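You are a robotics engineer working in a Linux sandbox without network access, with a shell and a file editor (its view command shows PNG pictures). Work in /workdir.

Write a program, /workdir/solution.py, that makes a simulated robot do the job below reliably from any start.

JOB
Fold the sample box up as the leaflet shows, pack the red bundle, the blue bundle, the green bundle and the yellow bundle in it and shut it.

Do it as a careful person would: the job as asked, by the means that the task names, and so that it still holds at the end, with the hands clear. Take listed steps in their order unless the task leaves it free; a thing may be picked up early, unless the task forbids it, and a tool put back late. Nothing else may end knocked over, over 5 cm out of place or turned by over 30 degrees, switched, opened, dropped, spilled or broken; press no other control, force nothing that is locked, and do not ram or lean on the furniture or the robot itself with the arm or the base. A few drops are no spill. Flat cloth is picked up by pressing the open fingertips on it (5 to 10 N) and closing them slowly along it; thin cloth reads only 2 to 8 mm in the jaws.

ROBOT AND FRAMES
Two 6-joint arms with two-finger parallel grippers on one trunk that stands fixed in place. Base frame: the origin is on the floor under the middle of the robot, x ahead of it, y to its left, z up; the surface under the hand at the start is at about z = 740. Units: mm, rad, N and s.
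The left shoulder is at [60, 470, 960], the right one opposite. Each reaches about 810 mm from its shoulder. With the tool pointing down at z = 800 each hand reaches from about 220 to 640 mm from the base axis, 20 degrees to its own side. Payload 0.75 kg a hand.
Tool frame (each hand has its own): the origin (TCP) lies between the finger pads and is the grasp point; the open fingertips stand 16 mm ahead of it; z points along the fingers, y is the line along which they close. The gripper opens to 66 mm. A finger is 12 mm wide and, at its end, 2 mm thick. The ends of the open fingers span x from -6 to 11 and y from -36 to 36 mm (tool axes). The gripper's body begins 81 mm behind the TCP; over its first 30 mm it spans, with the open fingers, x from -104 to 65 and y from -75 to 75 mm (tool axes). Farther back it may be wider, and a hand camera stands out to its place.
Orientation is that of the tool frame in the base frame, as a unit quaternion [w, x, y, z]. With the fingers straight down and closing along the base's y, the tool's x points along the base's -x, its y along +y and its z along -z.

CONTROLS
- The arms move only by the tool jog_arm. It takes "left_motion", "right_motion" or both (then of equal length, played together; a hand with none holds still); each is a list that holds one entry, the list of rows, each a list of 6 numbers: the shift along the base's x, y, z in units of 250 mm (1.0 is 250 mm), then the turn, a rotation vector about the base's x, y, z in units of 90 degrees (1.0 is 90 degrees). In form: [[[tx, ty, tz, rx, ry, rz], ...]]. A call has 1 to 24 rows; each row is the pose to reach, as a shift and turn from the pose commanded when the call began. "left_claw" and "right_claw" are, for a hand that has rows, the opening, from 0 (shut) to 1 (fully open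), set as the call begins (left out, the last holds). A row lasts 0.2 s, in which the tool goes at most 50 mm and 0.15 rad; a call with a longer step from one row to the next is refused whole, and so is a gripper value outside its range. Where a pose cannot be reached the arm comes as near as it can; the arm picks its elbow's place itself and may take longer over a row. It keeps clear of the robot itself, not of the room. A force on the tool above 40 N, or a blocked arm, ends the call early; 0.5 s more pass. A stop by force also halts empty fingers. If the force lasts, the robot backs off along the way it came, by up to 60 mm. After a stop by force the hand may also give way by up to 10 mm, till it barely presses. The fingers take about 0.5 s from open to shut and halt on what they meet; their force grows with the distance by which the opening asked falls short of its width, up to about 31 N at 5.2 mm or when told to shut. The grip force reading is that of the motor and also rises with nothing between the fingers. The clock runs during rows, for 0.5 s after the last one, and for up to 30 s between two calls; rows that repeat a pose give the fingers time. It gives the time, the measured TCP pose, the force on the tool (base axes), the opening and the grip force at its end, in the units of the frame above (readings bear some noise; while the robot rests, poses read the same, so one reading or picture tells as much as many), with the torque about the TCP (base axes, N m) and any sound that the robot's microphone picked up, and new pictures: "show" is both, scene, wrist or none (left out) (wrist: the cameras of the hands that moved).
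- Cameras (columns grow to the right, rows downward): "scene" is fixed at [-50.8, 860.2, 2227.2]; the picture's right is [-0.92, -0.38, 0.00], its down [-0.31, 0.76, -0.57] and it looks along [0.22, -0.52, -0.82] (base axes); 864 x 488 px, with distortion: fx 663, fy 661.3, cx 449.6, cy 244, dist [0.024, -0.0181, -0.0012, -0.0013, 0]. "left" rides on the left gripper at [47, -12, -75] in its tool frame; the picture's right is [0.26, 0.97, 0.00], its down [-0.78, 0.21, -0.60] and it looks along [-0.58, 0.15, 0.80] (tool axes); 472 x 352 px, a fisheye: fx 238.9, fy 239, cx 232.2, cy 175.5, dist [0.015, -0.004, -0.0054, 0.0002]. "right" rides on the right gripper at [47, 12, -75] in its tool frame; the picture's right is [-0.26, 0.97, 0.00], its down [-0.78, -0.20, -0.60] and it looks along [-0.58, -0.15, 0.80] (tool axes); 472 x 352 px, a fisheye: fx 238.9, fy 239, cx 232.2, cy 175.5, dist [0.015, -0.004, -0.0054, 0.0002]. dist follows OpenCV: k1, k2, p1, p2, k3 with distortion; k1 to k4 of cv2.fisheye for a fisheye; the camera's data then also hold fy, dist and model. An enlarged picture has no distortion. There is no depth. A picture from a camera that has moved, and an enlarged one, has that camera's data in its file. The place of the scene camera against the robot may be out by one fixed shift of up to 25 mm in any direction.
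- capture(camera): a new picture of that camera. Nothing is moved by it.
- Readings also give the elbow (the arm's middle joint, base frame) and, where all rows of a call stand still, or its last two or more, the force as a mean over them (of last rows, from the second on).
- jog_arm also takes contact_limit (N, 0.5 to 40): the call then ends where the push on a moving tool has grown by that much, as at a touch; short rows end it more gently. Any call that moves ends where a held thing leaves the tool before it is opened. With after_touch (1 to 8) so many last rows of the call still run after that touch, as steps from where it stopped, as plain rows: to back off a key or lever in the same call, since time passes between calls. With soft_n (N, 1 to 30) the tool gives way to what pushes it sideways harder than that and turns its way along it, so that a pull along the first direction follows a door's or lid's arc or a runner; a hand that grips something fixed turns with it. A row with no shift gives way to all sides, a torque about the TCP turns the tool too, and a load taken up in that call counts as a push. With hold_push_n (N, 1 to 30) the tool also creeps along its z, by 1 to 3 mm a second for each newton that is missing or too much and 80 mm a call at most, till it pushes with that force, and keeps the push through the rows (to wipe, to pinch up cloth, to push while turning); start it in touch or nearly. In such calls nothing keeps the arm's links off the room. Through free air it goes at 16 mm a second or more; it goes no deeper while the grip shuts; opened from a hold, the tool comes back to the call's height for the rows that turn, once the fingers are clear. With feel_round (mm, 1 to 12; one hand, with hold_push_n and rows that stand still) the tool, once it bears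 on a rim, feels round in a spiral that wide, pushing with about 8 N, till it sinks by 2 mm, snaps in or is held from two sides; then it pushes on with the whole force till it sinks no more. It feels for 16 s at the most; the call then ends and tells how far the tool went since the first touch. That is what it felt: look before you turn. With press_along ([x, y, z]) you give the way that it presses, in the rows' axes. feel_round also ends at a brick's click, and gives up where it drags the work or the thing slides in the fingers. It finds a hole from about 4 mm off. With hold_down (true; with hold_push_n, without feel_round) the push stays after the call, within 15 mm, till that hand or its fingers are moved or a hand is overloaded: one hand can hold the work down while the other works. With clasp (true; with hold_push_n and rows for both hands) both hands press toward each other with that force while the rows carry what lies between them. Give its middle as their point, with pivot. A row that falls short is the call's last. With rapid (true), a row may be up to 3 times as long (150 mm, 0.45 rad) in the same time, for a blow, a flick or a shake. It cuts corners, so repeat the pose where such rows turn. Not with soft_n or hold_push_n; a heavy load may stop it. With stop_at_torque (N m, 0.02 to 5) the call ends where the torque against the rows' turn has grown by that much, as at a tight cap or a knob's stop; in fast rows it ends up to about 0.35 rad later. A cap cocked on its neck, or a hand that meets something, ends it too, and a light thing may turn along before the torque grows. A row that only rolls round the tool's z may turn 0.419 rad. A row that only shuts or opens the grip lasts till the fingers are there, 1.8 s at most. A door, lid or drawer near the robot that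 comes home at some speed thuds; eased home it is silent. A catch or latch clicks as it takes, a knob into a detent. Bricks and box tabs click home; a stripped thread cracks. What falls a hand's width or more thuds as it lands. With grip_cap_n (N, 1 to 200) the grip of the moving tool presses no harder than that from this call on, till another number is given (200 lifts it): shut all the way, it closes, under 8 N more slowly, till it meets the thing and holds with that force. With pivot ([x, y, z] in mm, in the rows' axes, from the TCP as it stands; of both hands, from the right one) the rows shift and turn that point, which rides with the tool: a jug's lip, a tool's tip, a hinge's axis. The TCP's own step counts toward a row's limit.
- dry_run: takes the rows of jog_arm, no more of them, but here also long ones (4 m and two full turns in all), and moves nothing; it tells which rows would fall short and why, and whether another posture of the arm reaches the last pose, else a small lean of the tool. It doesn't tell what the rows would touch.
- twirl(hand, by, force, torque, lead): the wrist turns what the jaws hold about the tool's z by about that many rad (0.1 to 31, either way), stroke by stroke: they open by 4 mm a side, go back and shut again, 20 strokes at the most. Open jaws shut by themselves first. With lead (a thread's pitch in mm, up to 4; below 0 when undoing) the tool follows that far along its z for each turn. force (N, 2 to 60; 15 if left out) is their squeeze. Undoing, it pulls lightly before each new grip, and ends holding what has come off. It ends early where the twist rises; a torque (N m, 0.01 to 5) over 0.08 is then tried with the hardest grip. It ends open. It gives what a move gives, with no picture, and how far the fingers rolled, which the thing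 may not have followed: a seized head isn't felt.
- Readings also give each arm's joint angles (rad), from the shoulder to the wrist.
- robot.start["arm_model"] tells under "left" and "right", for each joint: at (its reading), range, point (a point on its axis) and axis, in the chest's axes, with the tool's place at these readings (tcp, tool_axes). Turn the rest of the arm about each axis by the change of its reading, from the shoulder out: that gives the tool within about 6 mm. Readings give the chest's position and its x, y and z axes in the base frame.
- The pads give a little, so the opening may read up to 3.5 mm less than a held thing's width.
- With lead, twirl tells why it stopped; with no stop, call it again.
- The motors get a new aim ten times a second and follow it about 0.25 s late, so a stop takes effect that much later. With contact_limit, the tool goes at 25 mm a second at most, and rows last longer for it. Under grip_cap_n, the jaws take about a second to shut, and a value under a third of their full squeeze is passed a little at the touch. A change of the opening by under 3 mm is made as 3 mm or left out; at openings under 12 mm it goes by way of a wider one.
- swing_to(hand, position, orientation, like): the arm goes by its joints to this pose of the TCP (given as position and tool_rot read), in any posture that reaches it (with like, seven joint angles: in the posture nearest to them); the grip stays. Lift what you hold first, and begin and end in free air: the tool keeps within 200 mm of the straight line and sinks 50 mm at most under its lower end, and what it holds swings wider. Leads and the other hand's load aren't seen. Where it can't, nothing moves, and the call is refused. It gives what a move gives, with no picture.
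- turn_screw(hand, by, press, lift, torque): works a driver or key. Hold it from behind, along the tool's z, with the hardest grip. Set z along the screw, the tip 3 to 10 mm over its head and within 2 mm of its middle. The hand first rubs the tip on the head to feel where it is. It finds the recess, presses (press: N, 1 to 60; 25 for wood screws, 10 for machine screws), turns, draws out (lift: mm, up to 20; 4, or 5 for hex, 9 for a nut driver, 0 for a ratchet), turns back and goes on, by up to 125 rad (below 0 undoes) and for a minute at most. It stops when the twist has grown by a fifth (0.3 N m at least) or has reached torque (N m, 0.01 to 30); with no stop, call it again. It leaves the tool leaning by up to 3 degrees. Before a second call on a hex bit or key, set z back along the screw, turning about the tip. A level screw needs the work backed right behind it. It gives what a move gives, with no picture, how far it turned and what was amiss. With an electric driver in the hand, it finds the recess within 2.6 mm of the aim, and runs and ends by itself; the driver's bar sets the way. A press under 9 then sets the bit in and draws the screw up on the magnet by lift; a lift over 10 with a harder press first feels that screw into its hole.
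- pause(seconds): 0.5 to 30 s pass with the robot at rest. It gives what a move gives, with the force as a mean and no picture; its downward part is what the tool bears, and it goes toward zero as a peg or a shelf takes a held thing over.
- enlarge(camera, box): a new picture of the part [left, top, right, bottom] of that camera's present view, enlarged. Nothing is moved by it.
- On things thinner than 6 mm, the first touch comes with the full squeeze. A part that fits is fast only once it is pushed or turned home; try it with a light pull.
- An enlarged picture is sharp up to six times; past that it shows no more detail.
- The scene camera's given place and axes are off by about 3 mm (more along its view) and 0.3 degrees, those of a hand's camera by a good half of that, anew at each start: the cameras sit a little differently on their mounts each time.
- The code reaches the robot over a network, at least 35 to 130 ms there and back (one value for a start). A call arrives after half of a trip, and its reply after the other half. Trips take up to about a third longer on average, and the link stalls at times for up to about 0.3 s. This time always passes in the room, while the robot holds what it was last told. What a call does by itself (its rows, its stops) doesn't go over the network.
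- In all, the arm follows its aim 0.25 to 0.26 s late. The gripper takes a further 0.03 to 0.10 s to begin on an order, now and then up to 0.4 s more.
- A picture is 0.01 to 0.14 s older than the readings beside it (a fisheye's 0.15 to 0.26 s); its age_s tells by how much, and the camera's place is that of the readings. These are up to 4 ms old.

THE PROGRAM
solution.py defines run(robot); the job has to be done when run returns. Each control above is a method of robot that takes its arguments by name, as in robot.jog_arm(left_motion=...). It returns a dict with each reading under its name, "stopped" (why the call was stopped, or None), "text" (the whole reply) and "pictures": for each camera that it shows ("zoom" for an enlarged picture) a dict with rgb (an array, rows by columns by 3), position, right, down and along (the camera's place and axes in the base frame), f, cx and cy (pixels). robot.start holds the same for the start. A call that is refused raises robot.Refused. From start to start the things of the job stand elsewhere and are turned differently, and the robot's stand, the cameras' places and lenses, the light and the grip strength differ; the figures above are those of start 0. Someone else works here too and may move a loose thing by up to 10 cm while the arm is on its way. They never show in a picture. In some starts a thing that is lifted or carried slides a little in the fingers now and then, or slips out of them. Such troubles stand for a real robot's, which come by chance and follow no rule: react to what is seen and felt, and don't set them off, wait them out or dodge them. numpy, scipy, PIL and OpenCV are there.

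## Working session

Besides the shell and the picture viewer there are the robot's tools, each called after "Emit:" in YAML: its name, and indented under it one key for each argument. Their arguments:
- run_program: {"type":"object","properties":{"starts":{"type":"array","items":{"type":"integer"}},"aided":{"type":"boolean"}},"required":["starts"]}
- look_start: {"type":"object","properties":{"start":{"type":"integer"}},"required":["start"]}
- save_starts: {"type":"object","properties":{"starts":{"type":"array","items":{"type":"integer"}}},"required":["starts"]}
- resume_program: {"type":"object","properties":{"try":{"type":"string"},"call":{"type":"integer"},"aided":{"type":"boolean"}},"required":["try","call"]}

Start 0 reads:
t: 0.0
left_position: [286.0, 42.1, 1066.5]
left_tool_rot: [-0.005, 0.003, 1.0, 0.011]
left_contact_force: [-0.6, 1.3, 0.7]
left_wrist_torque: [-0.04, -0.02, -0.01]
left_gripper_width: 66.0
left_grasp_force: 0.1
left_joint angles: [1.084, 0.506, 0.0, 0.822, 0.0, 1.838, 1.077]
left_elbow: [151.9, 294.9, 1194.0]
right_position: [310.3, -169.6, 1073.8]
right_tool_rot: [-0.007, 0.003, 1.0, -0.006]
right_contact_force: [0.6, -0.5, -0.3]
right_wrist_torque: [-0.01, 0.02, -0.01]
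right_gripper_width: 66.0
right_grasp_force: 0.1
right_joint angles: [0.874, 0.122, 0.0, 1.372, 0.003, 1.667, 0.878]
right_elbow: [121.1, -397.1, 1250.9]
chest position: [-0.1, 0.1, 960.0]
chest axes: [[1.0, -0.0004, 0.0], [0.0004, 1.0, 0.0], [0.0, 0.0, 1.0]]
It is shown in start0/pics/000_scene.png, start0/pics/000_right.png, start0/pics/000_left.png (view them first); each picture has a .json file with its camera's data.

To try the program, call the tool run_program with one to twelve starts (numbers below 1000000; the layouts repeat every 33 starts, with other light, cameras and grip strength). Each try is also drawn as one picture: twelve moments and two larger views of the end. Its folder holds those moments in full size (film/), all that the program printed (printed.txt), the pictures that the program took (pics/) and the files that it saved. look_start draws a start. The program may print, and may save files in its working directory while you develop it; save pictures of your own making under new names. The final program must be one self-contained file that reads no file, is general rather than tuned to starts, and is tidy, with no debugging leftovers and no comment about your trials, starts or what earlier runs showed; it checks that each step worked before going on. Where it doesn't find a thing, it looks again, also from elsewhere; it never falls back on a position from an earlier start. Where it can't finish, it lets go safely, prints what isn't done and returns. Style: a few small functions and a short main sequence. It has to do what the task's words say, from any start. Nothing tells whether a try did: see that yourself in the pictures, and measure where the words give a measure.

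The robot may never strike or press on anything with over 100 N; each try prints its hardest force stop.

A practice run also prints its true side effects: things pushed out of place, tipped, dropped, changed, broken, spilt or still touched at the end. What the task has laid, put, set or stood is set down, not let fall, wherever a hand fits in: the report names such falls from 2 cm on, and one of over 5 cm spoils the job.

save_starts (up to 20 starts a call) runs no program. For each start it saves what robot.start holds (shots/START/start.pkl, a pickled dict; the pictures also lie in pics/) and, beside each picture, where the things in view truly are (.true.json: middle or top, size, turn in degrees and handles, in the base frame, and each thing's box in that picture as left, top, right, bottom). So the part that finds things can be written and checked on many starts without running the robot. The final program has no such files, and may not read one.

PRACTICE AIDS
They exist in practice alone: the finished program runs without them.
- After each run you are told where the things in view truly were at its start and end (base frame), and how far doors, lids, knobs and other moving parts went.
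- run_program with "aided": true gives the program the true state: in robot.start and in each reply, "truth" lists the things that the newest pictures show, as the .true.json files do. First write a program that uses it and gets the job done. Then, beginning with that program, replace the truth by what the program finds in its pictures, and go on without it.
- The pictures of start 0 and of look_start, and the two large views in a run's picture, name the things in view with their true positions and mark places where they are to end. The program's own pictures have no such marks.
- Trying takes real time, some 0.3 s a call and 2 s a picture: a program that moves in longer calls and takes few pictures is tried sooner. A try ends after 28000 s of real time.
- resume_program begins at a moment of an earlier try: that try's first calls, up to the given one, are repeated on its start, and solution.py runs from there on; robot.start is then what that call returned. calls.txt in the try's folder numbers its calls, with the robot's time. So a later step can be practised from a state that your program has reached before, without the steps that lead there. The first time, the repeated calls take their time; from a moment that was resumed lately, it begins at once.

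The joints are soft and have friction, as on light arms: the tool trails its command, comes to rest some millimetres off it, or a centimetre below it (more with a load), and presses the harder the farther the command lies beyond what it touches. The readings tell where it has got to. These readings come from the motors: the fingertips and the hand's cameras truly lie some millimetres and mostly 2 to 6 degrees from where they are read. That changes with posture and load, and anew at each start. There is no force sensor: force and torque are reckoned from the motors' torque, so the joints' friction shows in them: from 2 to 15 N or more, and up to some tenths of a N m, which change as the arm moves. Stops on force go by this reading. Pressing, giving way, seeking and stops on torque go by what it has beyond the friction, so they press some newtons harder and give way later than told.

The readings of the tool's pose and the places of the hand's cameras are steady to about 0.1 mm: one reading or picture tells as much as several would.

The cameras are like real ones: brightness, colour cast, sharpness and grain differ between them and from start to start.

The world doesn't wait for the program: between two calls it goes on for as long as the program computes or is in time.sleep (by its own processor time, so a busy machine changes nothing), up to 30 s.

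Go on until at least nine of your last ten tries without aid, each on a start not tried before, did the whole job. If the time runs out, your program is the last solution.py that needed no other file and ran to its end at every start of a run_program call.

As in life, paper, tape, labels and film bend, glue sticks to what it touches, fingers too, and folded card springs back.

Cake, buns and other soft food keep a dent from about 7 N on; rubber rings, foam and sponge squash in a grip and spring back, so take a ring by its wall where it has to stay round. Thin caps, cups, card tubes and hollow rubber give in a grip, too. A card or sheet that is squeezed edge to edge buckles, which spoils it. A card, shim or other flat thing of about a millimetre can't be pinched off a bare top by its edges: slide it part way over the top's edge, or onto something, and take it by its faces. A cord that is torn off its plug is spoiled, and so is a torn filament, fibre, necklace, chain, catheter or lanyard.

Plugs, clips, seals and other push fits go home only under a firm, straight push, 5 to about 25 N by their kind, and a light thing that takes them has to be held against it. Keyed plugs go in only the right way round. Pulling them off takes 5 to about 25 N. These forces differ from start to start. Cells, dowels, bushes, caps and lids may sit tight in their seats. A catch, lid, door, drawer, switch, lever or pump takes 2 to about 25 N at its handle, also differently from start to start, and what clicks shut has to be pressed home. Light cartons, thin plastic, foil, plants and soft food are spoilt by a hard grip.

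```bash
cd /workdir; ls -laR . | head -50; cat start0/pics/*.json; nproc; free -g; python3 -c "import cv2, numpy, scipy; print(cv2.__version__, numpy.__version__, scipy.__version__)"
```

```text
.:
total 16
drwxr-xr-x  4 agent agent 4096 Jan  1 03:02 .
drwxr-xr-x 22 root  root  4096 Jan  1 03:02 ..
drwxr-xr-x  2 agent agent 4096 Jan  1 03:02 pics
drwxr-xr-x  3 agent agent 4096 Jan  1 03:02 start0

./pics:
total 8
drwxr-xr-x 2 agent agent 4096 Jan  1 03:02 .
drwxr-xr-x 4 agent agent 4096 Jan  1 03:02 ..

./start0:
total 12
drwxr-xr-x 3 agent agent 4096 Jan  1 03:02 .
drwxr-xr-x 4 agent agent 4096 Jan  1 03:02 ..
drwxr-xr-x 2 agent agent 4096 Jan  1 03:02 pics

./start0/pics:
total 1144
drwxr-xr-x 2 agent agent   4096 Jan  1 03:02 .
drwxr-xr-x 3 agent agent   4096 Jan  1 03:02 ..
-rw-r--r-- 1 agent agent    268 Jan  1  1970 000_left.json
-rw-r--r-- 1 agent agent 265223 Jan  1  1970 000_left.png
-rw-r--r-- 1 agent agent    272 Jan  1  1970 000_right.json
-rw-r--r-- 1 agent agent 228559 Jan  1  1970 000_right.png
-rw-r--r-- 1 agent agent    276 Jan  1  1970 000_scene.json
-rw-r--r-- 1 agent agent 652850 Jan  1  1970 000_scene.png
{"position": [239.2, 28.8, 1142.0], "right": [-0.2497, 0.9681, 0.0207], "down": [0.7835, 0.1895, 0.5919], "along": [0.569, 0.164, -0.8058], "f": 238.9, "cx": 232.2, "cy": 175.5, "fy": 239.0, "dist": [0.015, -0.004, -0.0054, 0.0002], "model": "fisheye", "age_s": 0.235}{"position": [265.1, -156.3, 1150.2], "right": [0.2597, 0.9655, -0.0175], "down": [0.783, -0.1999, 0.589], "along": [0.5652, -0.1666, -0.8079], "f": 238.9, "cx": 232.2, "cy": 175.5, "fy": 239.0, "dist": [0.015, -0.004, -0.0054, 0.0002], "model": "fisheye", "age_s": 0.235}{"position": [-50.8, 860.2, 2227.2], "right": [-0.9247, -0.3807, 0.0], "down": [-0.3136, 0.7618, -0.5668], "along":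 [0.2158, -0.5242, -0.8238], "f": 663.0, "cx": 449.6, "cy": 244.0, "fy": 661.3, "dist": [0.024, -0.0181, -0.0012, -0.0013, 0], "model": "radial", "age_s": 0.029}2
               total        used        free      shared  buff/cache   available
Mem:               3           0           3           0           0           3
Swap:              0           0           0
4.12.0 2.3.5 1.16.1
```

View /workdir/start0/pics/000_scene.png

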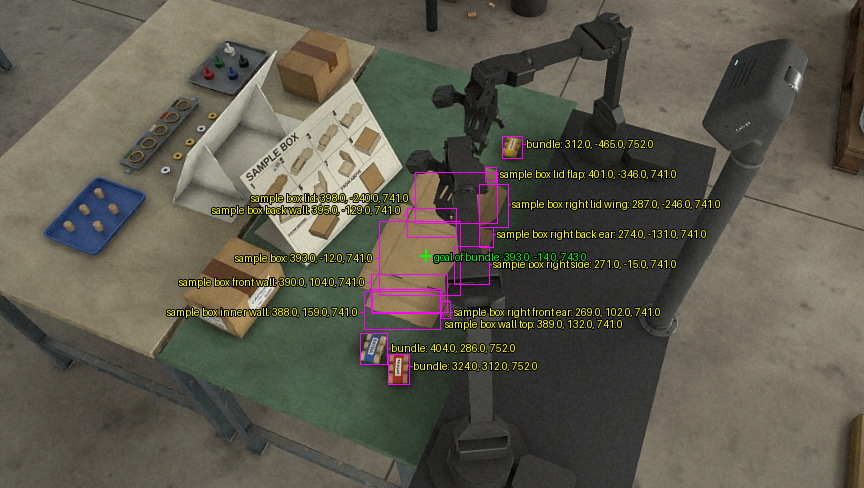

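View /workdir/start0/pics/000_left.png

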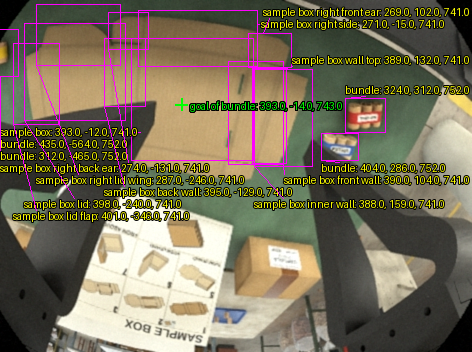

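View /workdir/start0/pics/000_right.png

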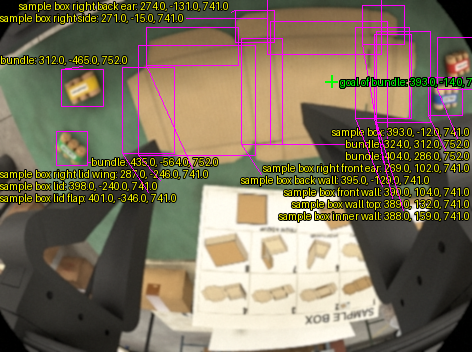

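Emit:
save_starts:
  starts: [0,1,2,3,4,5,6,7,8,9,10,11,12,13,14,15,16,17,18,19]

```text
shots/0: start.pkl, pics/000_scene.true.json, pics/000_right.true.json, pics/000_left.true.json
shots/1: start.pkl, pics/000_scene.true.json, pics/000_right.true.json, pics/000_left.true.json
shots/2: start.pkl, pics/000_scene.true.json, pics/000_right.true.json, pics/000_left.true.json
shots/3: start.pkl, pics/000_scene.true.json, pics/000_right.true.json, pics/000_left.true.json
shots/4: start.pkl, pics/000_scene.true.json, pics/000_right.true.json, pics/000_left.true.json
shots/5: start.pkl, pics/000_scene.true.json, pics/000_right.true.json, pics/000_left.true.json
shots/6: start.pkl, pics/000_scene.true.json, pics/000_right.true.json, pics/000_left.true.json
shots/7: start.pkl, pics/000_scene.true.json, pics/000_right.true.json, pics/000_left.true.json
shots/8: start.pkl, pics/000_scene.true.json, pics/000_right.true.json, pics/000_left.true.json
shots/9: start.pkl, pics/000_scene.true.json, pics/000_right.true.json, pics/000_left.true.json
shots/10: start.pkl, pics/000_scene.true.json, pics/000_right.true.json, pics/000_left.true.json
shots/11: start.pkl, pics/000_scene.true.json, pics/000_right.true.json, pics/000_left.true.json
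shots/12: start.pkl, pics/000_scene.true.json, pics/000_right.true.json, pics/000_left.true.json
shots/13: start.pkl, pics/000_scene.true.json, pics/000_right.true.json, pics/000_left.true.json
shots/14: start.pkl, pics/000_scene.true.json, pics/000_right.true.json, pics/000_left.true.json
shots/15: start.pkl, pics/000_scene.true.json, pics/000_right.true.json, pics/000_left.true.json
shots/16: start.pkl, pics/000_scene.true.json, pics/000_right.true.json, pics/000_left.true.json
shots/17: start.pkl, pics/000_scene.true.json, pics/000_right.true.json, pics/000_left.true.json
shots/18: start.pkl, pics/000_scene.true.json, pics/000_right.true.json, pics/000_left.true.json
shots/19: start.pkl, pics/000_scene.true.json, pics/000_right.true.json, pics/000_left.true.json
```

```bash
cd /workdir; ls shots/0 shots/0/pics; cat shots/0/pics/*scene*.true.json; python3 -c "
import pickle
d=pickle.load(open('shots/0/start.pkl','rb'))
for k,v in d.items():
    if k!='pictures': print(k, v)
print({k:{kk:(vv if kk!='rgb' else vv.shape) for kk,vv in v.items()} for k,v in d['pictures'].items()})
"
```

```text
shots/0:
pics
start.pkl

shots/0/pics:
000_left.json
000_left.png
000_left.true.json
000_right.json
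000_right.png
000_right.true.json
000_scene.json
000_scene.png
000_scene.true.json
{"time_s": 0.0, "things": [{"name": "sample box", "centre": [393.0, -12.0, 741.0], "size": [193.0, 183.0, 3.0], "yaw": -179.0, "tilt": 0, "foot_top_z": [740.0, 743.0], "box": [379, 221, 460, 295]}, {"name": "bundle", "centre": [324.0, 312.0, 752.0], "size": [73.0, 45.0, 25.0], "yaw": -68.0, "tilt": 0, "foot_top_z": [740.0, 765.0], "box": [388, 354, 409, 384]}, {"name": "sample box inside", "top": [393.0, -14.0, 743.0], "size": [166.0, 146.0], "yaw": -179.0}, {"name": "bundle", "centre": [404.0, 286.0, 752.0], "size": [73.0, 45.0, 25.0], "yaw": 99.0, "tilt": 0, "foot_top_z": [740.0, 765.0], "box": [360, 333, 387, 364]}, {"name": "bundle", "centre": [435.0, -564.0, 752.0], "size": [73.0, 45.0, 25.0], "yaw": 33.0, "tilt": 0, "foot_top_z": [740.0, 765.0]}, {"name": "bundle", "centre": [312.0, -465.0, 752.0], "size": [73.0, 45.0, 25.0], "yaw": -85.0, "tilt": 0, "foot_top_z": [740.0, 765.0], "box": [502, 136, 522, 158]}, {"name": "sample box right side", "centre": [271.0, -15.0, 741.0], "moves": "turns", "axis": [-0.02, 1.0, 0.0], "pivot": [296.0, -15.0, 741.0], "now": 0.0, "shut_open": [90.0, 0.0], "box": [454, 246, 489, 284]}, {"name": "sample box right front ear", "centre": [269.0, 102.0, 741.0], "handles": [[272.0, 125.0, 741.0]], "moves": "turns", "axis": [1.0, 0.02, 0.0], "pivot": [269.0, 73.0, 741.0], "now": -0.0, "shut_open": [90.0, 0.0], "box": [441, 301, 450, 318]}, {"name": "sample box right back ear", "centre": [274.0, -131.0, 741.0], "handles": [[279.0, -152.0, 741.0]], "moves": "turns", "axis": [-1.0, -0.02, 0.0], "pivot": [273.0, -104.0, 741.0], "now": 0.0, "shut_open": [90.0, 0.0], "box": [479, 227, 493, 247]}, {"name": "sample box right lid wing", "centre": [287.0, -246.0, 741.0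], "handles": [[274.0, -257.0, 741.0]], "moves": "turns", "axis": [-0.02, 1.0, 0.0], "pivot": [306.0, -242.0, 741.0], "now": 0.0, "shut_open": [90.0, 0.0], "box": [479, 184, 508, 227]}, {"name": "sample box back wall", "centre": [395.0, -129.0, 741.0], "moves": "turns", "axis": [-1.0, -0.02, 0.0], "pivot": [395.0, -104.0, 741.0], "now": -0.0, "shut_open": [90.0, 0.0], "box": [407, 208, 456, 237]}, {"name": "sample box front wall", "centre": [390.0, 104.0, 741.0], "moves": "turns", "axis": [1.0, 0.02, 0.0], "pivot": [390.0, 79.0, 741.0], "now": -0.0, "shut_open": [90.0, 0.0], "box": [371, 274, 447, 312]}, {"name": "sample box lid", "centre": [398.0, -240.0, 741.0], "moves": "turns", "axis": [-1.0, -0.02, 0.0], "pivot": [396.0, -153.0, 741.0], "now": 0.0, "shut_open": [90.0, 0.0], "box": [415, 172, 497, 223]}, {"name": "sample box wall top", "centre": [389.0, 132.0, 741.0], "moves": "turns", "axis": [1.0, 0.02, 0.0], "pivot": [389.0, 128.0, 741.0], "now": -0.0, "shut_open": [90.0, 0.0], "box": [372, 289, 441, 313]}, {"name": "sample box inner wall", "centre": [388.0, 159.0, 741.0], "handles": [[388.0, 175.0, 741.0]], "moves": "turns", "axis": [1.0, 0.02, 0.0], "pivot": [389.0, 135.0, 741.0], "now": 0.0, "shut_open": [90.0, 0.0], "box": [364, 291, 440, 329]}, {"name": "sample box lid flap", "centre": [401.0, -346.0, 741.0], "handles": [[401.0, -359.0, 741.0]], "moves": "turns", "axis": [-1.0, -0.02, 0.0], "pivot": [400.0, -326.0, 741.0], "now": 0.0, "shut_open": [90.0, 0.0], "box": [485, 167, 496, 181]}]}stopped None
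text t: 0.0
left_position: [286.0, 42.1, 1066.5]
left_tool_rot: [-0.005, 0.003, 1.0, 0.011]
left_contact_force: [-0.6, 1.3, 0.7]
left_wrist_torque: [-0.04, -0.02, -0.01]
left_gripper_width: 66.0
left_grasp_force: 0.1
left_joint angles: [1.084, 0.506, 0.0, 0.822, 0.0, 1.838, 1.077]
left_elbow: [151.9, 294.9, 1194.0]
right_position: [310.3, -169.6, 1073.8]
right_tool_rot: [-0.007, 0.003, 1.0, -0.006]
right_contact_force: [0.6, -0.5, -0.3]
right_wrist_torque: [-0.01, 0.02, -0.01]
right_gripper_width: 66.0
right_grasp_force: 0.1
right_joint angles: [0.874, 0.122, 0.0, 1.372, 0.003, 1.667, 0.878]
right_elbow: [121.1, -397.1, 1250.9]
chest position: [-0.1, 0.1, 960.0]
chest axes: [[1.0, -0.0004, 0.0], [0.0004, 1.0, 0.0], [0.0, 0.0, 1.0]]
t 0.0
left_position [286.0, 42.1, 1066.5]
left_tool_rot [-0.005, 0.003, 1.0, 0.011]
left_contact_force [-0.6, 1.3, 0.7]
left_wrist_torque [-0.04, -0.02, -0.01]
left_gripper_width 66.0
left_grasp_force 0.1
left_joint angles [1.084, 0.506, 0.0, 0.822, 0.0, 1.838, 1.077]
left_elbow [151.9, 294.9, 1194.0]
right_position [310.3, -169.6, 1073.8]
right_tool_rot [-0.007, 0.003, 1.0, -0.006]
right_contact_force [0.6, -0.5, -0.3]
right_wrist_torque [-0.01, 0.02, -0.01]
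right_gripper_width 66.0
right_grasp_force 0.1
right_joint angles [0.874, 0.122, 0.0, 1.372, 0.003, 1.667, 0.878]
right_elbow [121.1, -397.1, 1250.9]
chest position [-0.1, 0.1, 960.0]
chest axes [[1.0, -0.0004, 0.0], [0.0004, 1.0, 0.0], [0.0, 0.0, 1.0]]
arm_model {'left': {'at': [1.08455, 0.50545, 0.0, 0.82153, 0.00052, 1.83818, 1.07739], 'range': [[-3.05433, 3.05433], [-1.81514, 1.22173], [0.0, 0.0], [0.03491, 3.10669], [-3.05433, 3.05433], [-1.8326, 2.19911], [-3.05433, 3.05433]], 'point': [[60.0, 470.0, -48.1], [60.0, 470.0, 0.0], [60.0, 470.0, 0.0], [152.2, 295.5, 233.7], [242.9, 123.9, 282.0], [288.3, 38.2, 306.1], [287.1, 40.3, 201.4]], 'axis': [[0.0, 0.0, -1.0], [0.8841, 0.4673, 0.0], [0.0, 0.0, 0.0], [0.8841, 0.4673, 0.0], [-0.4535, 0.8579, -0.2415], [0.8841, 0.4672, -0.0004], [0.0113, -0.0205, 0.9997]], 'slides': [False, False, False, False, False, False, False], 'tcp': [286.1, 42.3, 106.4], 'tool_axes': [[-0.9999, 0.0063, 0.0107], [0.0066, 0.9998, 0.0205], [-0.0105, 0.0205, -0.9997]]}, 'right': {'at': [0.87476, 0.122, 0.0, 1.37183, 0.00332, 1.66627, 0.87842], 'range': [[-3.05433, 3.05433], [-1.81514, 1.22173], [0.0, 0.0], [0.03491, 3.10669], [-3.05433, 3.05433], [-1.8326, 2.19911], [-3.05433, 3.05433]], 'point': [[60.0, -470.0, -48.0], [60.0, -470.0, 0.0], [60.0, -470.0, 0.0], [121.3, -396.6, 290.5], [249.2, -243.6, 305.9], [313.1, -167.1, 313.6], [311.6, -168.4, 208.8]], 'axis': [[0.0, 0.0, 1.0], [-0.7674, 0.6412, 0.0], [0.0, 0.0, 0.0], [-0.7674, 0.6412, 0.0], [0.6393, 0.7651, 0.0768], [-0.7675, 0.641, 0.0033], [-0.0145, -0.0122, -0.9998]], 'slides': [False, False, False, False, False, False, False], 'tcp': [310.3, -169.5, 113.9], 'tool_axes': [[-0.9999, 0.0042, 0.0136], [0.004, 0.9999, -0.0123], [-0.0137, -0.0122, -0.9998]]}}
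{'scene': {'position': array([ -50.8,  860.2, 2227.2]), 'right': array([-0.9247, -0.3807,  0.    ]), 'down': array([-0.3136,  0.7618, -0.5668]), 'along': array([ 0.2158, -0.5242, -0.8238]), 'f': 663.0, 'cx': 449.6, 'cy': 244.0, 'fy': 661.3, 'dist': array([ 0.024 , -0.0181, -0.0012, -0.0013,  0.    ]), 'model': 'radial', 'age_s': 0.029, 'rgb': (488, 864, 3)}, 'right': {'position': array([ 265.1, -156.3, 1150.2]), 'right': array([ 0.2597,  0.9655, -0.0175]), 'down': array([ 0.783 , -0.1999,  0.589 ]), 'along': array([ 0.5652, -0.1666, -0.8079]), 'f': 238.9, 'cx': 232.2, 'cy': 175.5, 'fy': 239.0, 'dist': array([ 0.015 , -0.004 , -0.0054,  0.0002]), 'model': 'fisheye', 'age_s': 0.235, 'rgb': (352, 472, 3)}, 'left': {'position': array([ 239.2,   28.8, 1142. ]), 'right': array([-0.2497,  0.9681,  0.0207]), 'down': array([0.7835, 0.1895, 0.5919]), 'along': array([ 0.569 ,  0.164 , -0.8058]), 'f': 238.9, 'cx': 232.2, 'cy': 175.5, 'fy': 239.0, 'dist': array([ 0.015 , -0.004 , -0.0054,  0.0002]), 'model': 'fisheye', 'age_s': 0.235, 'rgb': (352, 472, 3)}}
```

```bash
cd /workdir; python3 -c "
from PIL import Image
ims=[Image.open(f'shots/{i}/pics/000_scene.png') for i in range(20)]
for k in range(2):
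    W=Image.new('RGB',(864*2,488*3))
    for i in range(6):
        W.paste(ims[k*6+i],((i%2)*864,(i//2)*488))
    W.save(f'/tmp/m{k}.png')
"
python3 - <<'E'
import json
for i in range(20):
    t={}
    b=[]
    for c in ['scene','left','right']:
        for x in json.load(open(f'/workdir/shots/{i}/pics/000_{c}.true.json'))['things']:
            if x['name']=='bundle':
                k=(x['centre'],x['yaw'],x['size'])
                if k not in b: b.append(k)
            else: t[x['name']]=x
    s=t['sample box']
    print(i,s['centre'],s['size'],s['yaw'],t['sample box inside']['size'], [ (k[0][:2],k[1]) for k in b], b[0][2], [n for n in t if not n.startswith('sample')])
E
```

```text
0 [393.0, -12.0, 741.0] [193.0, 183.0, 3.0] -179.0 [166.0, 146.0] [([324.0, 312.0], -68.0), ([404.0, 286.0], 99.0), ([435.0, -564.0], 33.0), ([312.0, -465.0], -85.0)] [73.0, 45.0, 25.0] []
1 [432.0, 69.0, 741.0] [193.0, 183.0, 3.0] 175.0 [166.0, 146.0] [([462.0, 425.0], -51.0), ([547.0, 391.0], 100.0), ([467.0, -445.0], -61.0), ([535.0, -349.0], 156.0)] [73.0, 45.0, 25.0] []
2 [477.0, 54.0, 741.0] [193.0, 183.0, 3.0] -179.0 [166.0, 146.0] [([660.0, 412.0], 175.0), ([290.0, 342.0], -76.0), ([394.0, -442.0], 27.0), ([669.0, -281.0], -84.0)] [73.0, 45.0, 25.0] []Traceback (most recent call last):
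  File "<stdin>", line 12, in <module>
KeyError: 'sample box inside'
```

View /tmp/m0.png

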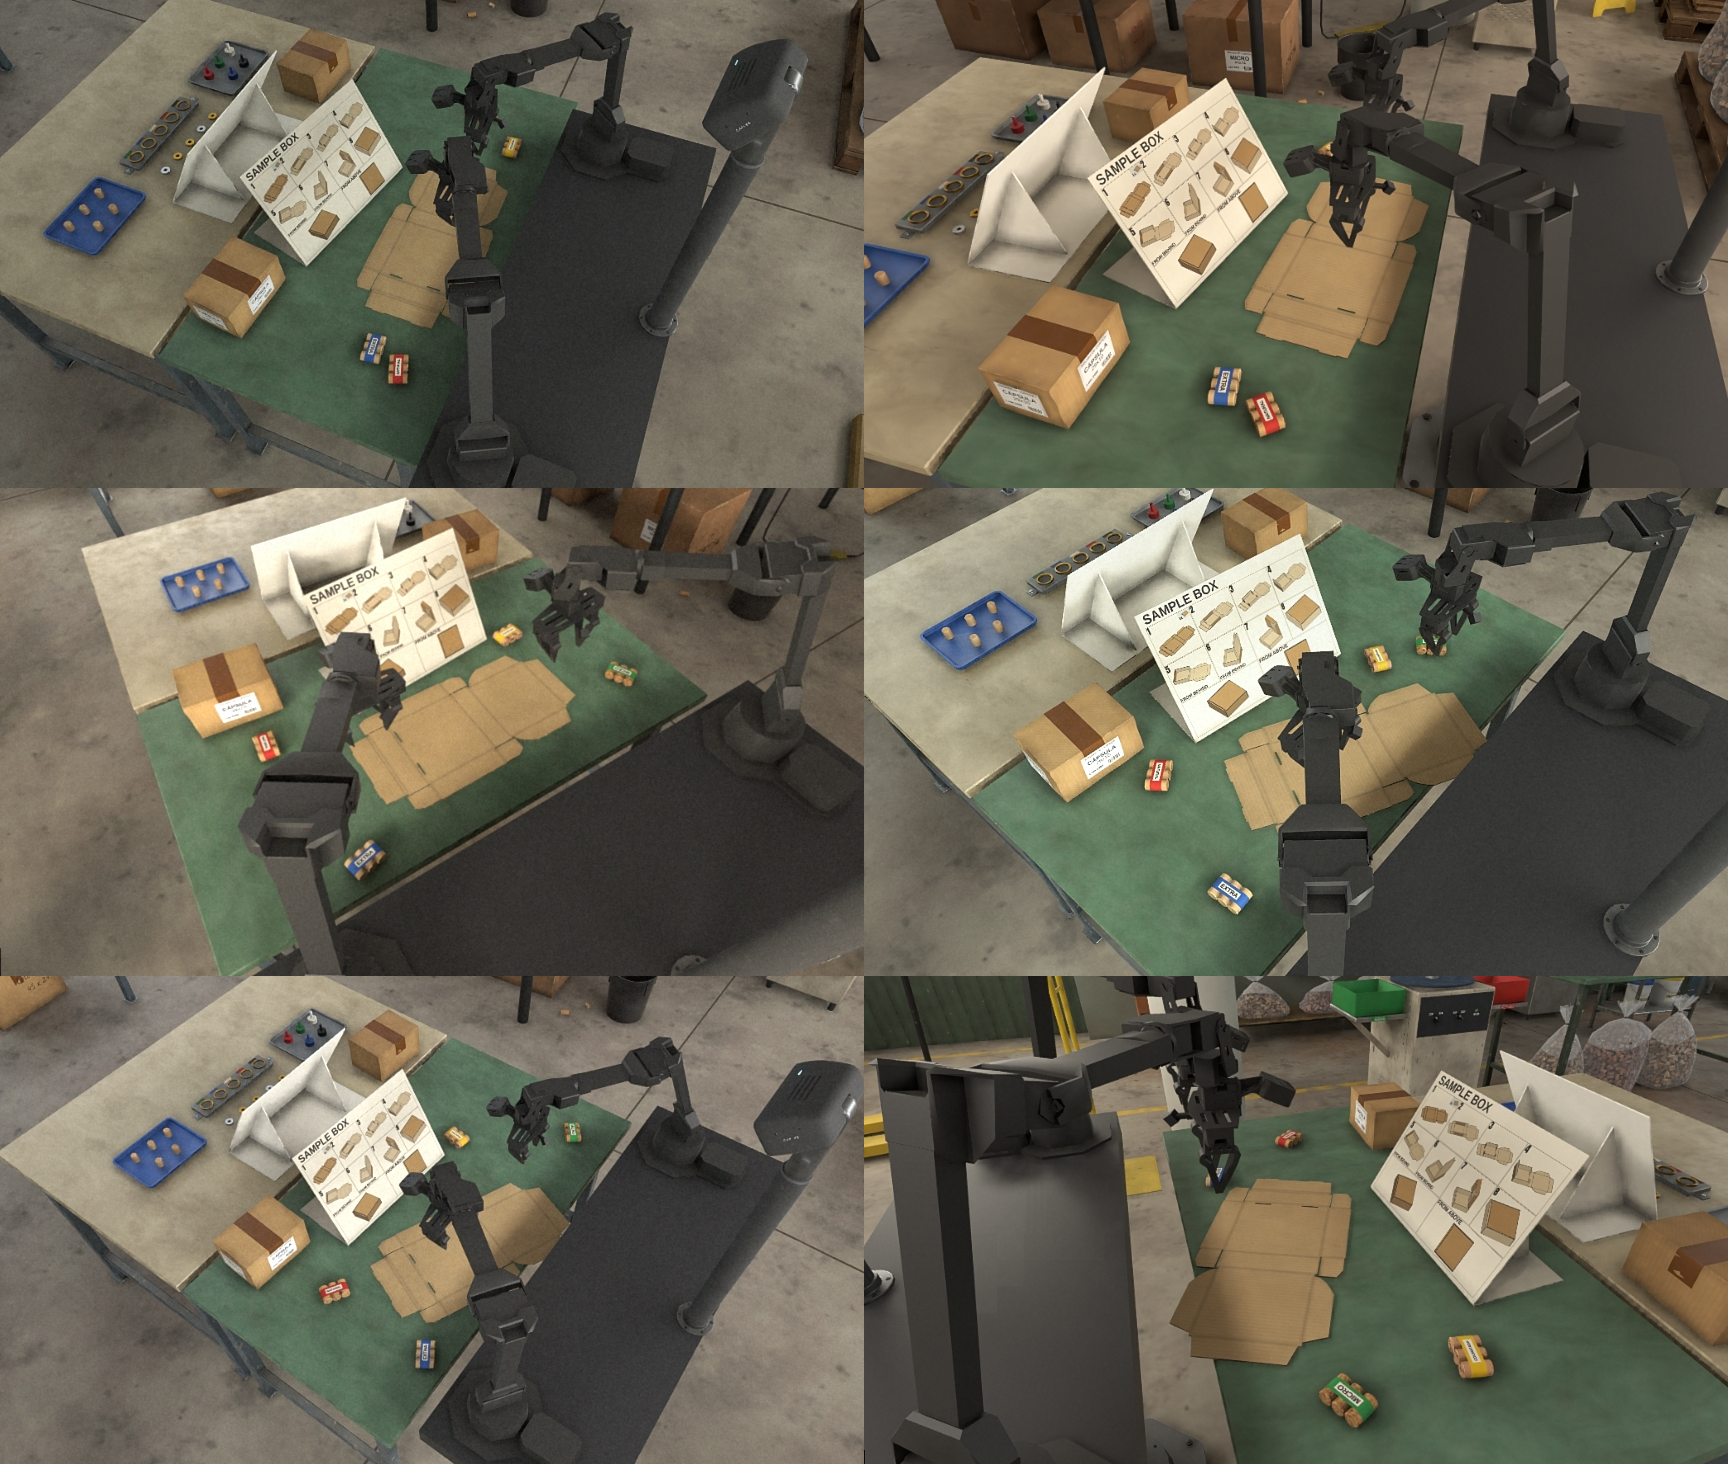

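```bash
cd /workdir; cat > /tmp/stats.py <<'E'
import json,pickle,sys,os
for i in range(33):
    if not os.path.exists(f'/workdir/shots/{i}'): continue
    t={}
    b=[]
    for c in ['scene','left','right']:
        for x in json.load(open(f'/workdir/shots/{i}/pics/000_{c}.true.json'))['things']:
            if x['name']=='bundle':
                k=(x['centre'],x['yaw'],x['size'])
                if k not in b: b.append(k)
            else: t[x['name']]=x
    s=t['sample box']
    d=pickle.load(open(f'/workdir/shots/{i}/start.pkl','rb'))
    print(i,s['centre'],s['size'],s['yaw'], [ (*map(int,k[0][:2]),int(k[1])) for k in b], b[0][2], [n for n in t if not n.startswith('sample')], d['pictures']['scene']['position'], d['pictures']['scene']['f'], d['arm_model']['left']['point'][1],d['arm_model']['right']['point'][1], d['chest position'])
E
python3 /tmp/stats.py
cat > solution.py <<'E'
import numpy as np
from PIL import Image
def run(robot):
    for i,b in enumerate([[1080-864,70,1300-864,310],[220,70,340,200],[300,80,440,220],[230,160,370,310],[370,170,580,370]]):
        r=robot.enlarge(camera='scene',box=b)
        print(r['text'])
        print({k:(v if k!='rgb' else v.shape) for k,v in r['pictures']['zoom'].items()})
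    print([m for m in dir(robot) if not m.startswith('_')])
E
```

```text
0 [393.0, -12.0, 741.0] [193.0, 183.0, 3.0] -179.0 [(324, 312, -68), (404, 286, 99), (435, -564, 33), (312, -465, -85)] [73.0, 45.0, 25.0] [] [ -50.8  860.2 2227.2] 663.0 [60.0, 470.0, 0.0] [60.0, -470.0, 0.0] [-0.1, 0.1, 960.0]
1 [432.0, 69.0, 741.0] [193.0, 183.0, 3.0] 175.0 [(462, 425, -51), (547, 391, 100), (467, -445, -61), (535, -349, 156)] [73.0, 45.0, 25.0] [] [ 230.7  980.3 1700.5] 647.4 [60.0, 470.0, 0.0] [60.0, -470.0, 0.0] [-0.2, -0.1, 960.1]
2 [477.0, 54.0, 741.0] [193.0, 183.0, 3.0] -179.0 [(660, 412, 175), (290, 342, -76), (394, -442, 27), (669, -281, -84)] [73.0, 45.0, 25.0] [] [-109.2  402.9 1696.6] 496.0 [60.0, 470.0, 0.0] [60.0, -470.0, 0.0] [-0.1, 0.1, 960.2]
3 [429.0, 21.0, 741.0] [193.0, 183.0, 3.0] 152.0 [(671, 269, 128), (373, 360, -175), (454, -415, -143), (526, -295, -34)] [73.0, 45.0, 25.0] [] [ -61.5  663.7 1911.5] 663.0 [60.0, 470.0, 0.0] [60.0, -470.0, 0.0] [-0.1, 0.0, 960.2]
4 [410.0, 162.0, 741.0] [193.0, 183.0, 3.0] 156.0 [(595, 420, -121), (295, 424, -57), (361, -431, 127), (642, -205, -9)] [73.0, 45.0, 25.0] [] [-132.   910.5 2305.6] 663.0 [60.0, 470.0, 0.0] [60.0, -470.0, 0.0] [0.0, -0.1, 960.1]
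5 [472.0, 75.0, 741.0] [193.0, 183.0, 3.0] 154.0 [(608, 455, -143), (386, 312, -112), (445, -369, 116), (650, -360, 77)] [73.0, 45.0, 25.0] [] [ 262.1 -782.  1367.3] 501.9 [60.0, 470.0, 0.0] [60.0, -470.0, 0.0] [0.2, 0.0, 960.0]
6 [446.0, 8.0, 741.0] [193.0, 183.0, 3.0] 165.0 [(496, 319, -63), (306, 323, -156), (323, -456, -79), (617, -264, -124)] [73.0, 45.0, 25.0] [] [ 291.6 -739.7 1551.5] 442.9 [60.0, 470.0, 0.0] [60.0, -470.0, 0.0] [-0.0, -0.1, 960.1]
7 [426.0, 49.0, 741.0] [193.0, 183.0, 3.0] -166.0 [(327, 309, -42), (494, 512, 91), (376, -359, -88), (573, -364, 149)] [73.0, 45.0, 25.0] [] [ -42.5 -934.1 1555.5] 663.0 [60.0, 470.0, 0.0] [60.0, -470.0, 0.0] [-0.1, -0.0, 960.2]
8 [354.0, 4.0, 741.0] [193.0, 183.0, 3.0] -180.0 [(542, 299, -88), (383, 293, 22), (337, -398, 170), (403, -533, -92)] [73.0, 45.0, 25.0] [] [-215.4 -461.1 1568.7] 637.2 [60.0, 470.0, 0.0] [60.0, -470.0, 0.0] [-0.1, 0.0, 960.0]
9 [435.0, -5.0, 741.0] [193.0, 183.0, 3.0] -179.0 [(577, 309, 61), (459, 319, 5), (333, -398, -120), (497, -442, -145)] [73.0, 45.0, 25.0] [] [ 132.5 -793.8 1343.7] 556.1 [60.0, 470.0, 0.0] [60.0, -470.0, 0.0] [-0.1, 0.1, 960.0]
10 [443.0, 116.0, 741.0] [193.0, 183.0, 3.0] -179.0 [(328, 359, 4), (439, 422, 55), (312, -268, -19), (539, -316, 130)] [73.0, 45.0, 25.0] [] [-170.3 1013.7 2119.9] 663.0 [60.0, 470.0, 0.0] [60.0, -470.0, 0.0] [-0.1, -0.0, 959.9]
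11 [404.0, 6.0, 741.0] [193.0, 183.0, 3.0] 158.0 [(324, 365, 112), (581, 294, 105), (396, -512, -48), (589, -443, -176)] [73.0, 45.0, 25.0] [] [ 234.6 -851.8 1397.8] 455.3 [60.0, 470.0, 0.0] [60.0, -470.0, 0.0] [0.0, -0.1, 960.0]
12 [389.0, 82.0, 741.0] [193.0, 183.0, 3.0] 149.0 [(499, 467, -89), (366, 373, 28), (635, -416, 157), (418, -364, -75)] [73.0, 45.0, 25.0] [] [ 149.7  720.5 1535.5] 578.5 [60.0, 470.0, 0.0] [60.0, -470.0, 0.0] [0.1, 0.2, 960.1]
13 [407.0, 94.0, 741.0] [193.0, 183.0, 3.0] -174.0 [(498, 373, -1), (550, 304, 4), (420, -371, -102), (515, -348, 180)] [73.0, 45.0, 25.0] [] [  32.9  -38.8 2079.5] 663.0 [60.0, 470.0, 0.0] [60.0, -470.0, 0.0] [-0.0, -0.1, 960.0]
14 [383.0, 61.0, 741.0] [193.0, 183.0, 3.0] -175.0 [(320, 413, -22), (494, 353, -29), (419, -389, 90), (630, -380, -29)] [73.0, 45.0, 25.0] [] [ 224.1 -152.  1830.1] 547.6 [60.0, 470.0, 0.0] [60.0, -470.0, 0.0] [0.0, -0.1, 960.0]
15 [446.0, 88.0, 741.0] [193.0, 183.0, 3.0] -177.0 [(334, 353, 47), (533, 361, -76), (281, -292, -105), (473, -511, -34)] [73.0, 45.0, 25.0] [] [ 131.   638.9 1499.1] 510.4 [60.0, 470.0, 0.0] [60.0, -470.0, 0.0] [0.0, -0.1, 959.9]
16 [357.0, -1.0, 741.0] [193.0, 183.0, 3.0] 173.0 [(456, 282, 6), (563, 359, -4), (644, -287, 0)] [73.0, 45.0, 25.0] [] [-141.  1613.6 2212. ] 663.0 [60.0, 470.0, 0.0] [60.0, -470.0, 0.0] [0.1, 0.0, 960.1]
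17 [410.0, 38.0, 741.0] [193.0, 183.0, 3.0] 152.0 [(511, 314, 123), (422, 459, 119), (549, -257, 105), (276, -407, -131)] [73.0, 45.0, 25.0] [] [ -32.8  735.9 1966.2] 663.0 [60.0, 470.0, 0.0] [60.0, -470.0, 0.0] [0.1, 0.1, 960.0]
18 [402.0, 22.0, 741.0] [193.0, 183.0, 3.0] 149.0 [(410, 334, -164), (600, 423, -94), (438, -405, 52), (546, -251, 82)] [73.0, 45.0, 25.0] [] [-267.1 1331.5 1761.8] 663.0 [60.0, 470.0, 0.0] [60.0, -470.0, 0.0] [0.0, -0.0, 959.8]
19 [471.0, 48.0, 741.0] [193.0, 183.0, 3.0] -180.0 [(394, 378, -57), (603, 317, 173), (289, -259, 100), (428, -421, -117)] [73.0, 45.0, 25.0] [] [ 199.3 -747.3 1417.6] 474.4 [60.0, 470.0, 0.0] [60.0, -470.0, 0.0] [-0.1, -0.1, 960.0]
```

Emit:
save_starts:
  starts: [20,21,22,23,24,25,26,27,28,29,30,31,32]

```text
shots/20: start.pkl, pics/000_scene.true.json, pics/000_right.true.json, pics/000_left.true.json
shots/21: start.pkl, pics/000_scene.true.json, pics/000_right.true.json, pics/000_left.true.json
shots/22: start.pkl, pics/000_scene.true.json, pics/000_right.true.json, pics/000_left.true.json
shots/23: start.pkl, pics/000_scene.true.json, pics/000_right.true.json, pics/000_left.true.json
shots/24: start.pkl, pics/000_scene.true.json, pics/000_right.true.json, pics/000_left.true.json
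shots/25: start.pkl, pics/000_scene.true.json, pics/000_right.true.json, pics/000_left.true.json
shots/26: start.pkl, pics/000_scene.true.json, pics/000_right.true.json, pics/000_left.true.json
shots/27: start.pkl, pics/000_scene.true.json, pics/000_right.true.json, pics/000_left.true.json
shots/28: start.pkl, pics/000_scene.true.json, pics/000_right.true.json, pics/000_left.true.json
shots/29: start.pkl, pics/000_scene.true.json, pics/000_right.true.json, pics/000_left.true.json
shots/30: start.pkl, pics/000_scene.true.json, pics/000_right.true.json, pics/000_left.true.json
shots/31: start.pkl, pics/000_scene.true.json, pics/000_right.true.json, pics/000_left.true.json
shots/32: start.pkl, pics/000_scene.true.json, pics/000_right.true.json, pics/000_left.true.json
```

Emit:
run_program:
  starts: [1]
  aided: true

```text
start 1: the program ran to its end; ended at 0 s after 5 calls; force stops 0; side effects: none; picture: runs/003_start1/film.png
truly, at the start (base frame, mm): sample box middle [432.0, 69.0, 741.0], turned 175.0 degrees; bundle middle [462.0, 425.0, 752.0], turned -51.0 degrees; sample box inside top [432.0, 67.0, 743.0], turned 175.0 degrees; bundle middle [547.0, 391.0, 752.0], turned 100.0 degrees; bundle middle [467.0, -445.0, 752.0], turned -61.0 degrees; bundle middle [535.0, -349.0, 752.0], turned 156.0 degrees; sample box lid middle [413.0, -158.0, 741.0], turned to 0.0 degrees (shut 90.0, open 0.0); sample box right lid wing middle [302.0, -152.0, 741.0], turned to 0.0 degrees (shut 90.0, open 0.0); sample box back wall middle [422.0, -47.0, 741.0], turned to -0.0 degrees (shut 90.0, open 0.0); sample box right front ear middle [321.0, 196.0, 741.0], turned to -0.0 degrees (shut 90.0, open 0.0); sample box front wall middle [441.0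, 185.0, 741.0], turned to -0.0 degrees (shut 90.0, open 0.0); sample box wall top middle [444.0, 212.0, 741.0], turned to -0.0 degrees (shut 90.0, open 0.0); sample box inner wall middle [446.0, 240.0, 741.0], turned to 0.0 degrees (shut 90.0, open 0.0); sample box lid flap middle [404.0, -264.0, 741.0], turned to 0.0 degrees (shut 90.0, open 0.0); sample box right back ear middle [302.0, -37.0, 741.0], turned to 0.0 degrees (shut 90.0, open 0.0); sample box left lid wing middle [523.0, -170.0, 741.0], turned to 0.0 degrees (shut 90.0, open 0.0)
truly, at the end (base frame, mm): sample box middle [432.0, 69.0, 741.0], turned 175.0 degrees; bundle middle [462.0, 425.0, 752.0], turned -51.0 degrees; sample box inside top [432.0, 67.0, 743.0], turned 175.0 degrees; bundle middle [547.0, 391.0, 752.0], turned 100.0 degrees; bundle middle [467.0, -445.0, 752.0], turned -61.0 degrees; bundle middle [535.0, -349.0, 752.0], turned 156.0 degrees; sample box lid middle [413.0, -158.0, 741.0], turned to 0.0 degrees (shut 90.0, open 0.0); sample box right lid wing middle [302.0, -152.0, 741.0], turned to 0.0 degrees (shut 90.0, open 0.0); sample box back wall middle [422.0, -47.0, 741.0], turned to -0.0 degrees (shut 90.0, open 0.0); sample box right front ear middle [321.0, 196.0, 741.0], turned to -0.0 degrees (shut 90.0, open 0.0); sample box front wall middle [441.0, 185.0, 741.0], turned to -0.0 degrees (shut 90.0, open 0.0); sample box wall top middle [444.0, 212.0, 741.0], turned to -0.0 degrees (shut 90.0, open 0.0); sample box inner wall middle [446.0, 240.0, 741.0], turned to 0.0 degrees (shut 90.0, open 0.0); sample box lid flap middle [404.0, -264.0, 741.0], turned to 0.0 degrees (shut 90.0, open 0.0); sample box right back ear middle [302.0, -37.0, 741.0], turned to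 0.0 degrees (shut 90.0, open 0.0); sample box left lid wing middle [523.0, -170.0, 741.0], turned to 0.0 degrees (shut 90.0, open 0.0)
truly, parts that move: sample box lid turns from 90 (shut) to 0 (open) degrees: 0 at the start, 0 to 0 on the way, 0 at the end; sample box right lid wing turns from 90 (shut) to 0 (open) degrees: 0 at the start, 0 to 0 on the way, 0 at the end; sample box back wall turns from 90 (shut) to 0 (open) degrees: -0 at the start, -0 to -0 on the way, -0 at the end; sample box right front ear turns from 90 (shut) to 0 (open) degrees: -0 at the start, -0 to -0 on the way, -0 at the end; sample box front wall turns from 90 (shut) to 0 (open) degrees: -0 at the start, -0 to -0 on the way, -0 at the end; sample box wall top turns from 90 (shut) to 0 (open) degrees: -0 at the start, -0 to -0 on the way, -0 at the end; sample box inner wall turns from 90 (shut) to 0 (open) degrees: 0 at the start, 0 to 0 on the way, 0 at the end; sample box lid flap turns from 90 (shut) to 0 (open) degrees: 0 at the start, 0 to 0 on the way, 0 at the end
2.02 times; it has an f, cx and cy of its own
{'position': array([ 230.7,  980.3, 1700.5]), 'right': array([-0.9645, -0.2639,  0.    ]), 'down': array([-0.1767,  0.6458, -0.7428]), 'along': array([ 0.1961, -0.7165, -0.6695]), 'f': 1310.9, 'cx': 681.1, 'cy': 352.2, 'age_s': 0.017, 'rgb': (486, 864, 3)}
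3.74 times; it has an f, cx and cy of its own
{'position': array([ 230.7,  980.3, 1700.5]), 'right': array([-0.9645, -0.2639,  0.    ]), 'down': array([-0.1767,  0.6458, -0.7428]), 'along': array([ 0.1961, -0.7165, -0.6695]), 'f': 2423.5, 'cx': 1064.0, 'cy': 650.4, 'age_s': 0.021, 'rgb': (486, 864, 3)}
3.47 times; it has an f, cx and cy of its own
{'position': array([ 230.7,  980.3, 1700.5]), 'right': array([-0.9645, -0.2639,  0.    ]), 'down': array([-0.1767,  0.6458, -0.7428]), 'along': array([ 0.1961, -0.7165, -0.6695]), 'f': 2247.8, 'cx': 707.5, 'cy': 569.4, 'age_s': 0.024, 'rgb': (486, 864, 3)}
3.24 times; it has an f, cx and cy of its own
{'position': array([ 230.7,  980.3, 1700.5]), 'right': array([-0.9645, -0.2639,  0.    ]), 'down': array([-0.1767,  0.6458, -0.7428]), 'along': array([ 0.1961, -0.7165, -0.6695]), 'f': 2097.1, 'cx': 914.9, 'cy': 272.1, 'age_s': 0.041, 'rgb': (486, 864, 3)}
2.43 times; it has an f, cx and cy of its own
{'position': array([ 230.7,  980.3, 1700.5]), 'right': array([-0.9645, -0.2639,  0.    ]), 'down': array([-0.1767,  0.6458, -0.7428]), 'along': array([ 0.1961, -0.7165, -0.6695]), 'f': 1571.1, 'cx': 370.2, 'cy': 179.8, 'age_s': 0.035, 'rgb': (486, 864, 3)}
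['Refused', 'start']
```

```bash
cd /workdir; python3 /tmp/stats.py | tail -13; ls -R runs/003_start1; cat runs/003_start1/calls.txt
```

```text
20 [438.0, 91.0, 741.0] [193.0, 183.0, 3.0] -178.0 [(325, 331, 113), (402, 433, 61), (323, -301, 93), (534, -432, 53)] [73.0, 45.0, 25.0] [] [ -19.4  872.8 1771.4] 635.1 [60.0, 470.0, 0.0] [60.0, -470.0, 0.0] [-0.0, -0.1, 960.2]
21 [446.0, 106.0, 741.0] [193.0, 183.0, 3.0] -175.0 [(626, 315, -42), (574, 430, -37), (374, -328, -35), (485, -338, -70)] [73.0, 45.0, 25.0] [] [ 362.2  759.7 1470.9] 478.8 [60.0, 470.0, 0.0] [60.0, -470.0, 0.0] [-0.1, -0.0, 960.0]
22 [466.0, 52.0, 741.0] [193.0, 183.0, 3.0] -178.0 [(358, 374, 55), (468, 373, -111), (384, -366, 105), (566, -363, 108)] [73.0, 45.0, 25.0] [] [ 283.6  578.1 1556.7] 431.4 [60.0, 470.0, 0.0] [60.0, -470.0, 0.0] [0.1, -0.0, 959.9]
23 [402.0, 55.0, 741.0] [193.0, 183.0, 3.0] 159.0 [(690, 148, 115), (560, 290, 94), (342, -419, 167), (472, -479, 178)] [73.0, 45.0, 25.0] [] [ 238.3 -779.1 1440.8] 477.7 [60.0, 470.0, 0.0] [60.0, -470.0, 0.0] [0.1, -0.1, 960.2]
24 [385.0, 66.0, 741.0] [193.0, 183.0, 3.0] 149.0 [(358, 404, 30), (676, 306, 46), (361, -326, 84), (487, -446, -49)] [73.0, 45.0, 25.0] [] [ 245.9 -761.8 1461.2] 465.5 [60.0, 470.0, 0.0] [60.0, -470.0, 0.0] [0.2, -0.0, 960.2]
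25 [453.0, 109.0, 741.0] [193.0, 183.0, 3.0] -176.0 [(413, 412, -179), (560, 478, -29), (342, -287, -107), (735, -294, 83)] [73.0, 45.0, 25.0] [] [ 197.5  794.6 1452.6] 521.8 [60.0, 470.0, 0.0] [60.0, -470.0, 0.0] [0.1, -0.2, 960.3]
26 [428.0, 68.0, 741.0] [193.0, 183.0, 3.0] 159.0 [(380, 432, 104), (563, 348, 173), (443, -382, -5), (506, -268, -55)] [73.0, 45.0, 25.0] [] [ 463.   760.8 1437.2] 463.2 [60.0, 470.0, 0.0] [60.0, -470.0, 0.0] [0.1, -0.3, 960.0]
27 [340.0, 50.0, 741.0] [193.0, 183.0, 3.0] 148.0 [(283, 355, 78), (450, 348, -40), (324, -416, 85), (500, -326, -46)] [73.0, 45.0, 25.0] [] [ 163.  -733.6 1439.3] 502.7 [60.0, 470.0, 0.0] [60.0, -470.0, 0.0] [0.0, 0.1, 960.0]
28 [409.0, -71.0, 741.0] [193.0, 183.0, 3.0] 31.0 [(633, 291, 128), (427, 497, 52), (392, -345, -71), (620, -361, -169)] [73.0, 45.0, 25.0] [] [ 197.1 -707.1 1400.7] 525.1 [60.0, 470.0, 0.0] [60.0, -470.0, 0.0] [-0.1, -0.2, 960.0]
29 [388.0, 42.0, 741.0] [193.0, 183.0, 3.0] 175.0 [(365, 311, 124), (532, 305, -94), (293, -379, 122), (426, -461, 101)] [73.0, 45.0, 25.0] [] [ 265.4  482.4 1608.9] 439.7 [60.0, 470.0, 0.0] [60.0, -470.0, 0.0] [0.0, 0.1, 959.8]
30 [330.0, 2.0, 741.0] [193.0, 183.0, 3.0] 179.0 [(267, 312, 57), (405, 328, 146), (306, -521, 42), (515, -380, 104)] [73.0, 45.0, 25.0] [] [ -951.6 -1137.6  2315.9] 663.0 [60.0, 470.0, 0.0] [60.0, -470.0, 0.0] [0.1, -0.2, 960.2]
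31 [351.0, 131.0, 741.0] [193.0, 183.0, 3.0] -171.0 [(371, 448, 124), (548, 362, -114), (423, -363, -124), (313, -405, 142)] [73.0, 45.0, 25.0] [] [ -647.1 -1398.3  2287.8] 663.0 [60.0, 470.0, 0.0] [60.0, -470.0, 0.0] [0.1, -0.2, 960.1]
32 [444.0, 177.0, 741.0] [193.0, 183.0, 3.0] -166.0 [(387, 465, -99), (641, 493, -100), (482, -370, 97), (450, -252, 46)] [73.0, 45.0, 25.0] [] [-322.  -776.7 2200.8] 663.0 [60.0, 470.0, 0.0] [60.0, -470.0, 0.0] [-0.1, 0.0, 960.0]
runs/003_start1:
calls.txt
film
film.png
pics
printed.txt
solution.py

runs/003_start1/film:
00_0s.png
01_0s.png
02_0s.png
03_0s.png
04_0s.png
05_0s.png
06_0s.png
07_0s.png
08_0s.png
09_0s.png
10_0s.png
11_0s.png

runs/003_start1/pics:
000_left.json
000_left.png
000_right.json
000_right.png
000_scene.json
000_scene.png
001_zoom.json
001_zoom.png
002_zoom.json
002_zoom.png
003_zoom.json
003_zoom.png
004_zoom.json
004_zoom.png
005_zoom.json
005_zoom.png
1 0.1 s enlarge
2 0.1 s enlarge
3 0.2 s enlarge
4 0.2 s enlarge
5 0.3 s enlarge
```

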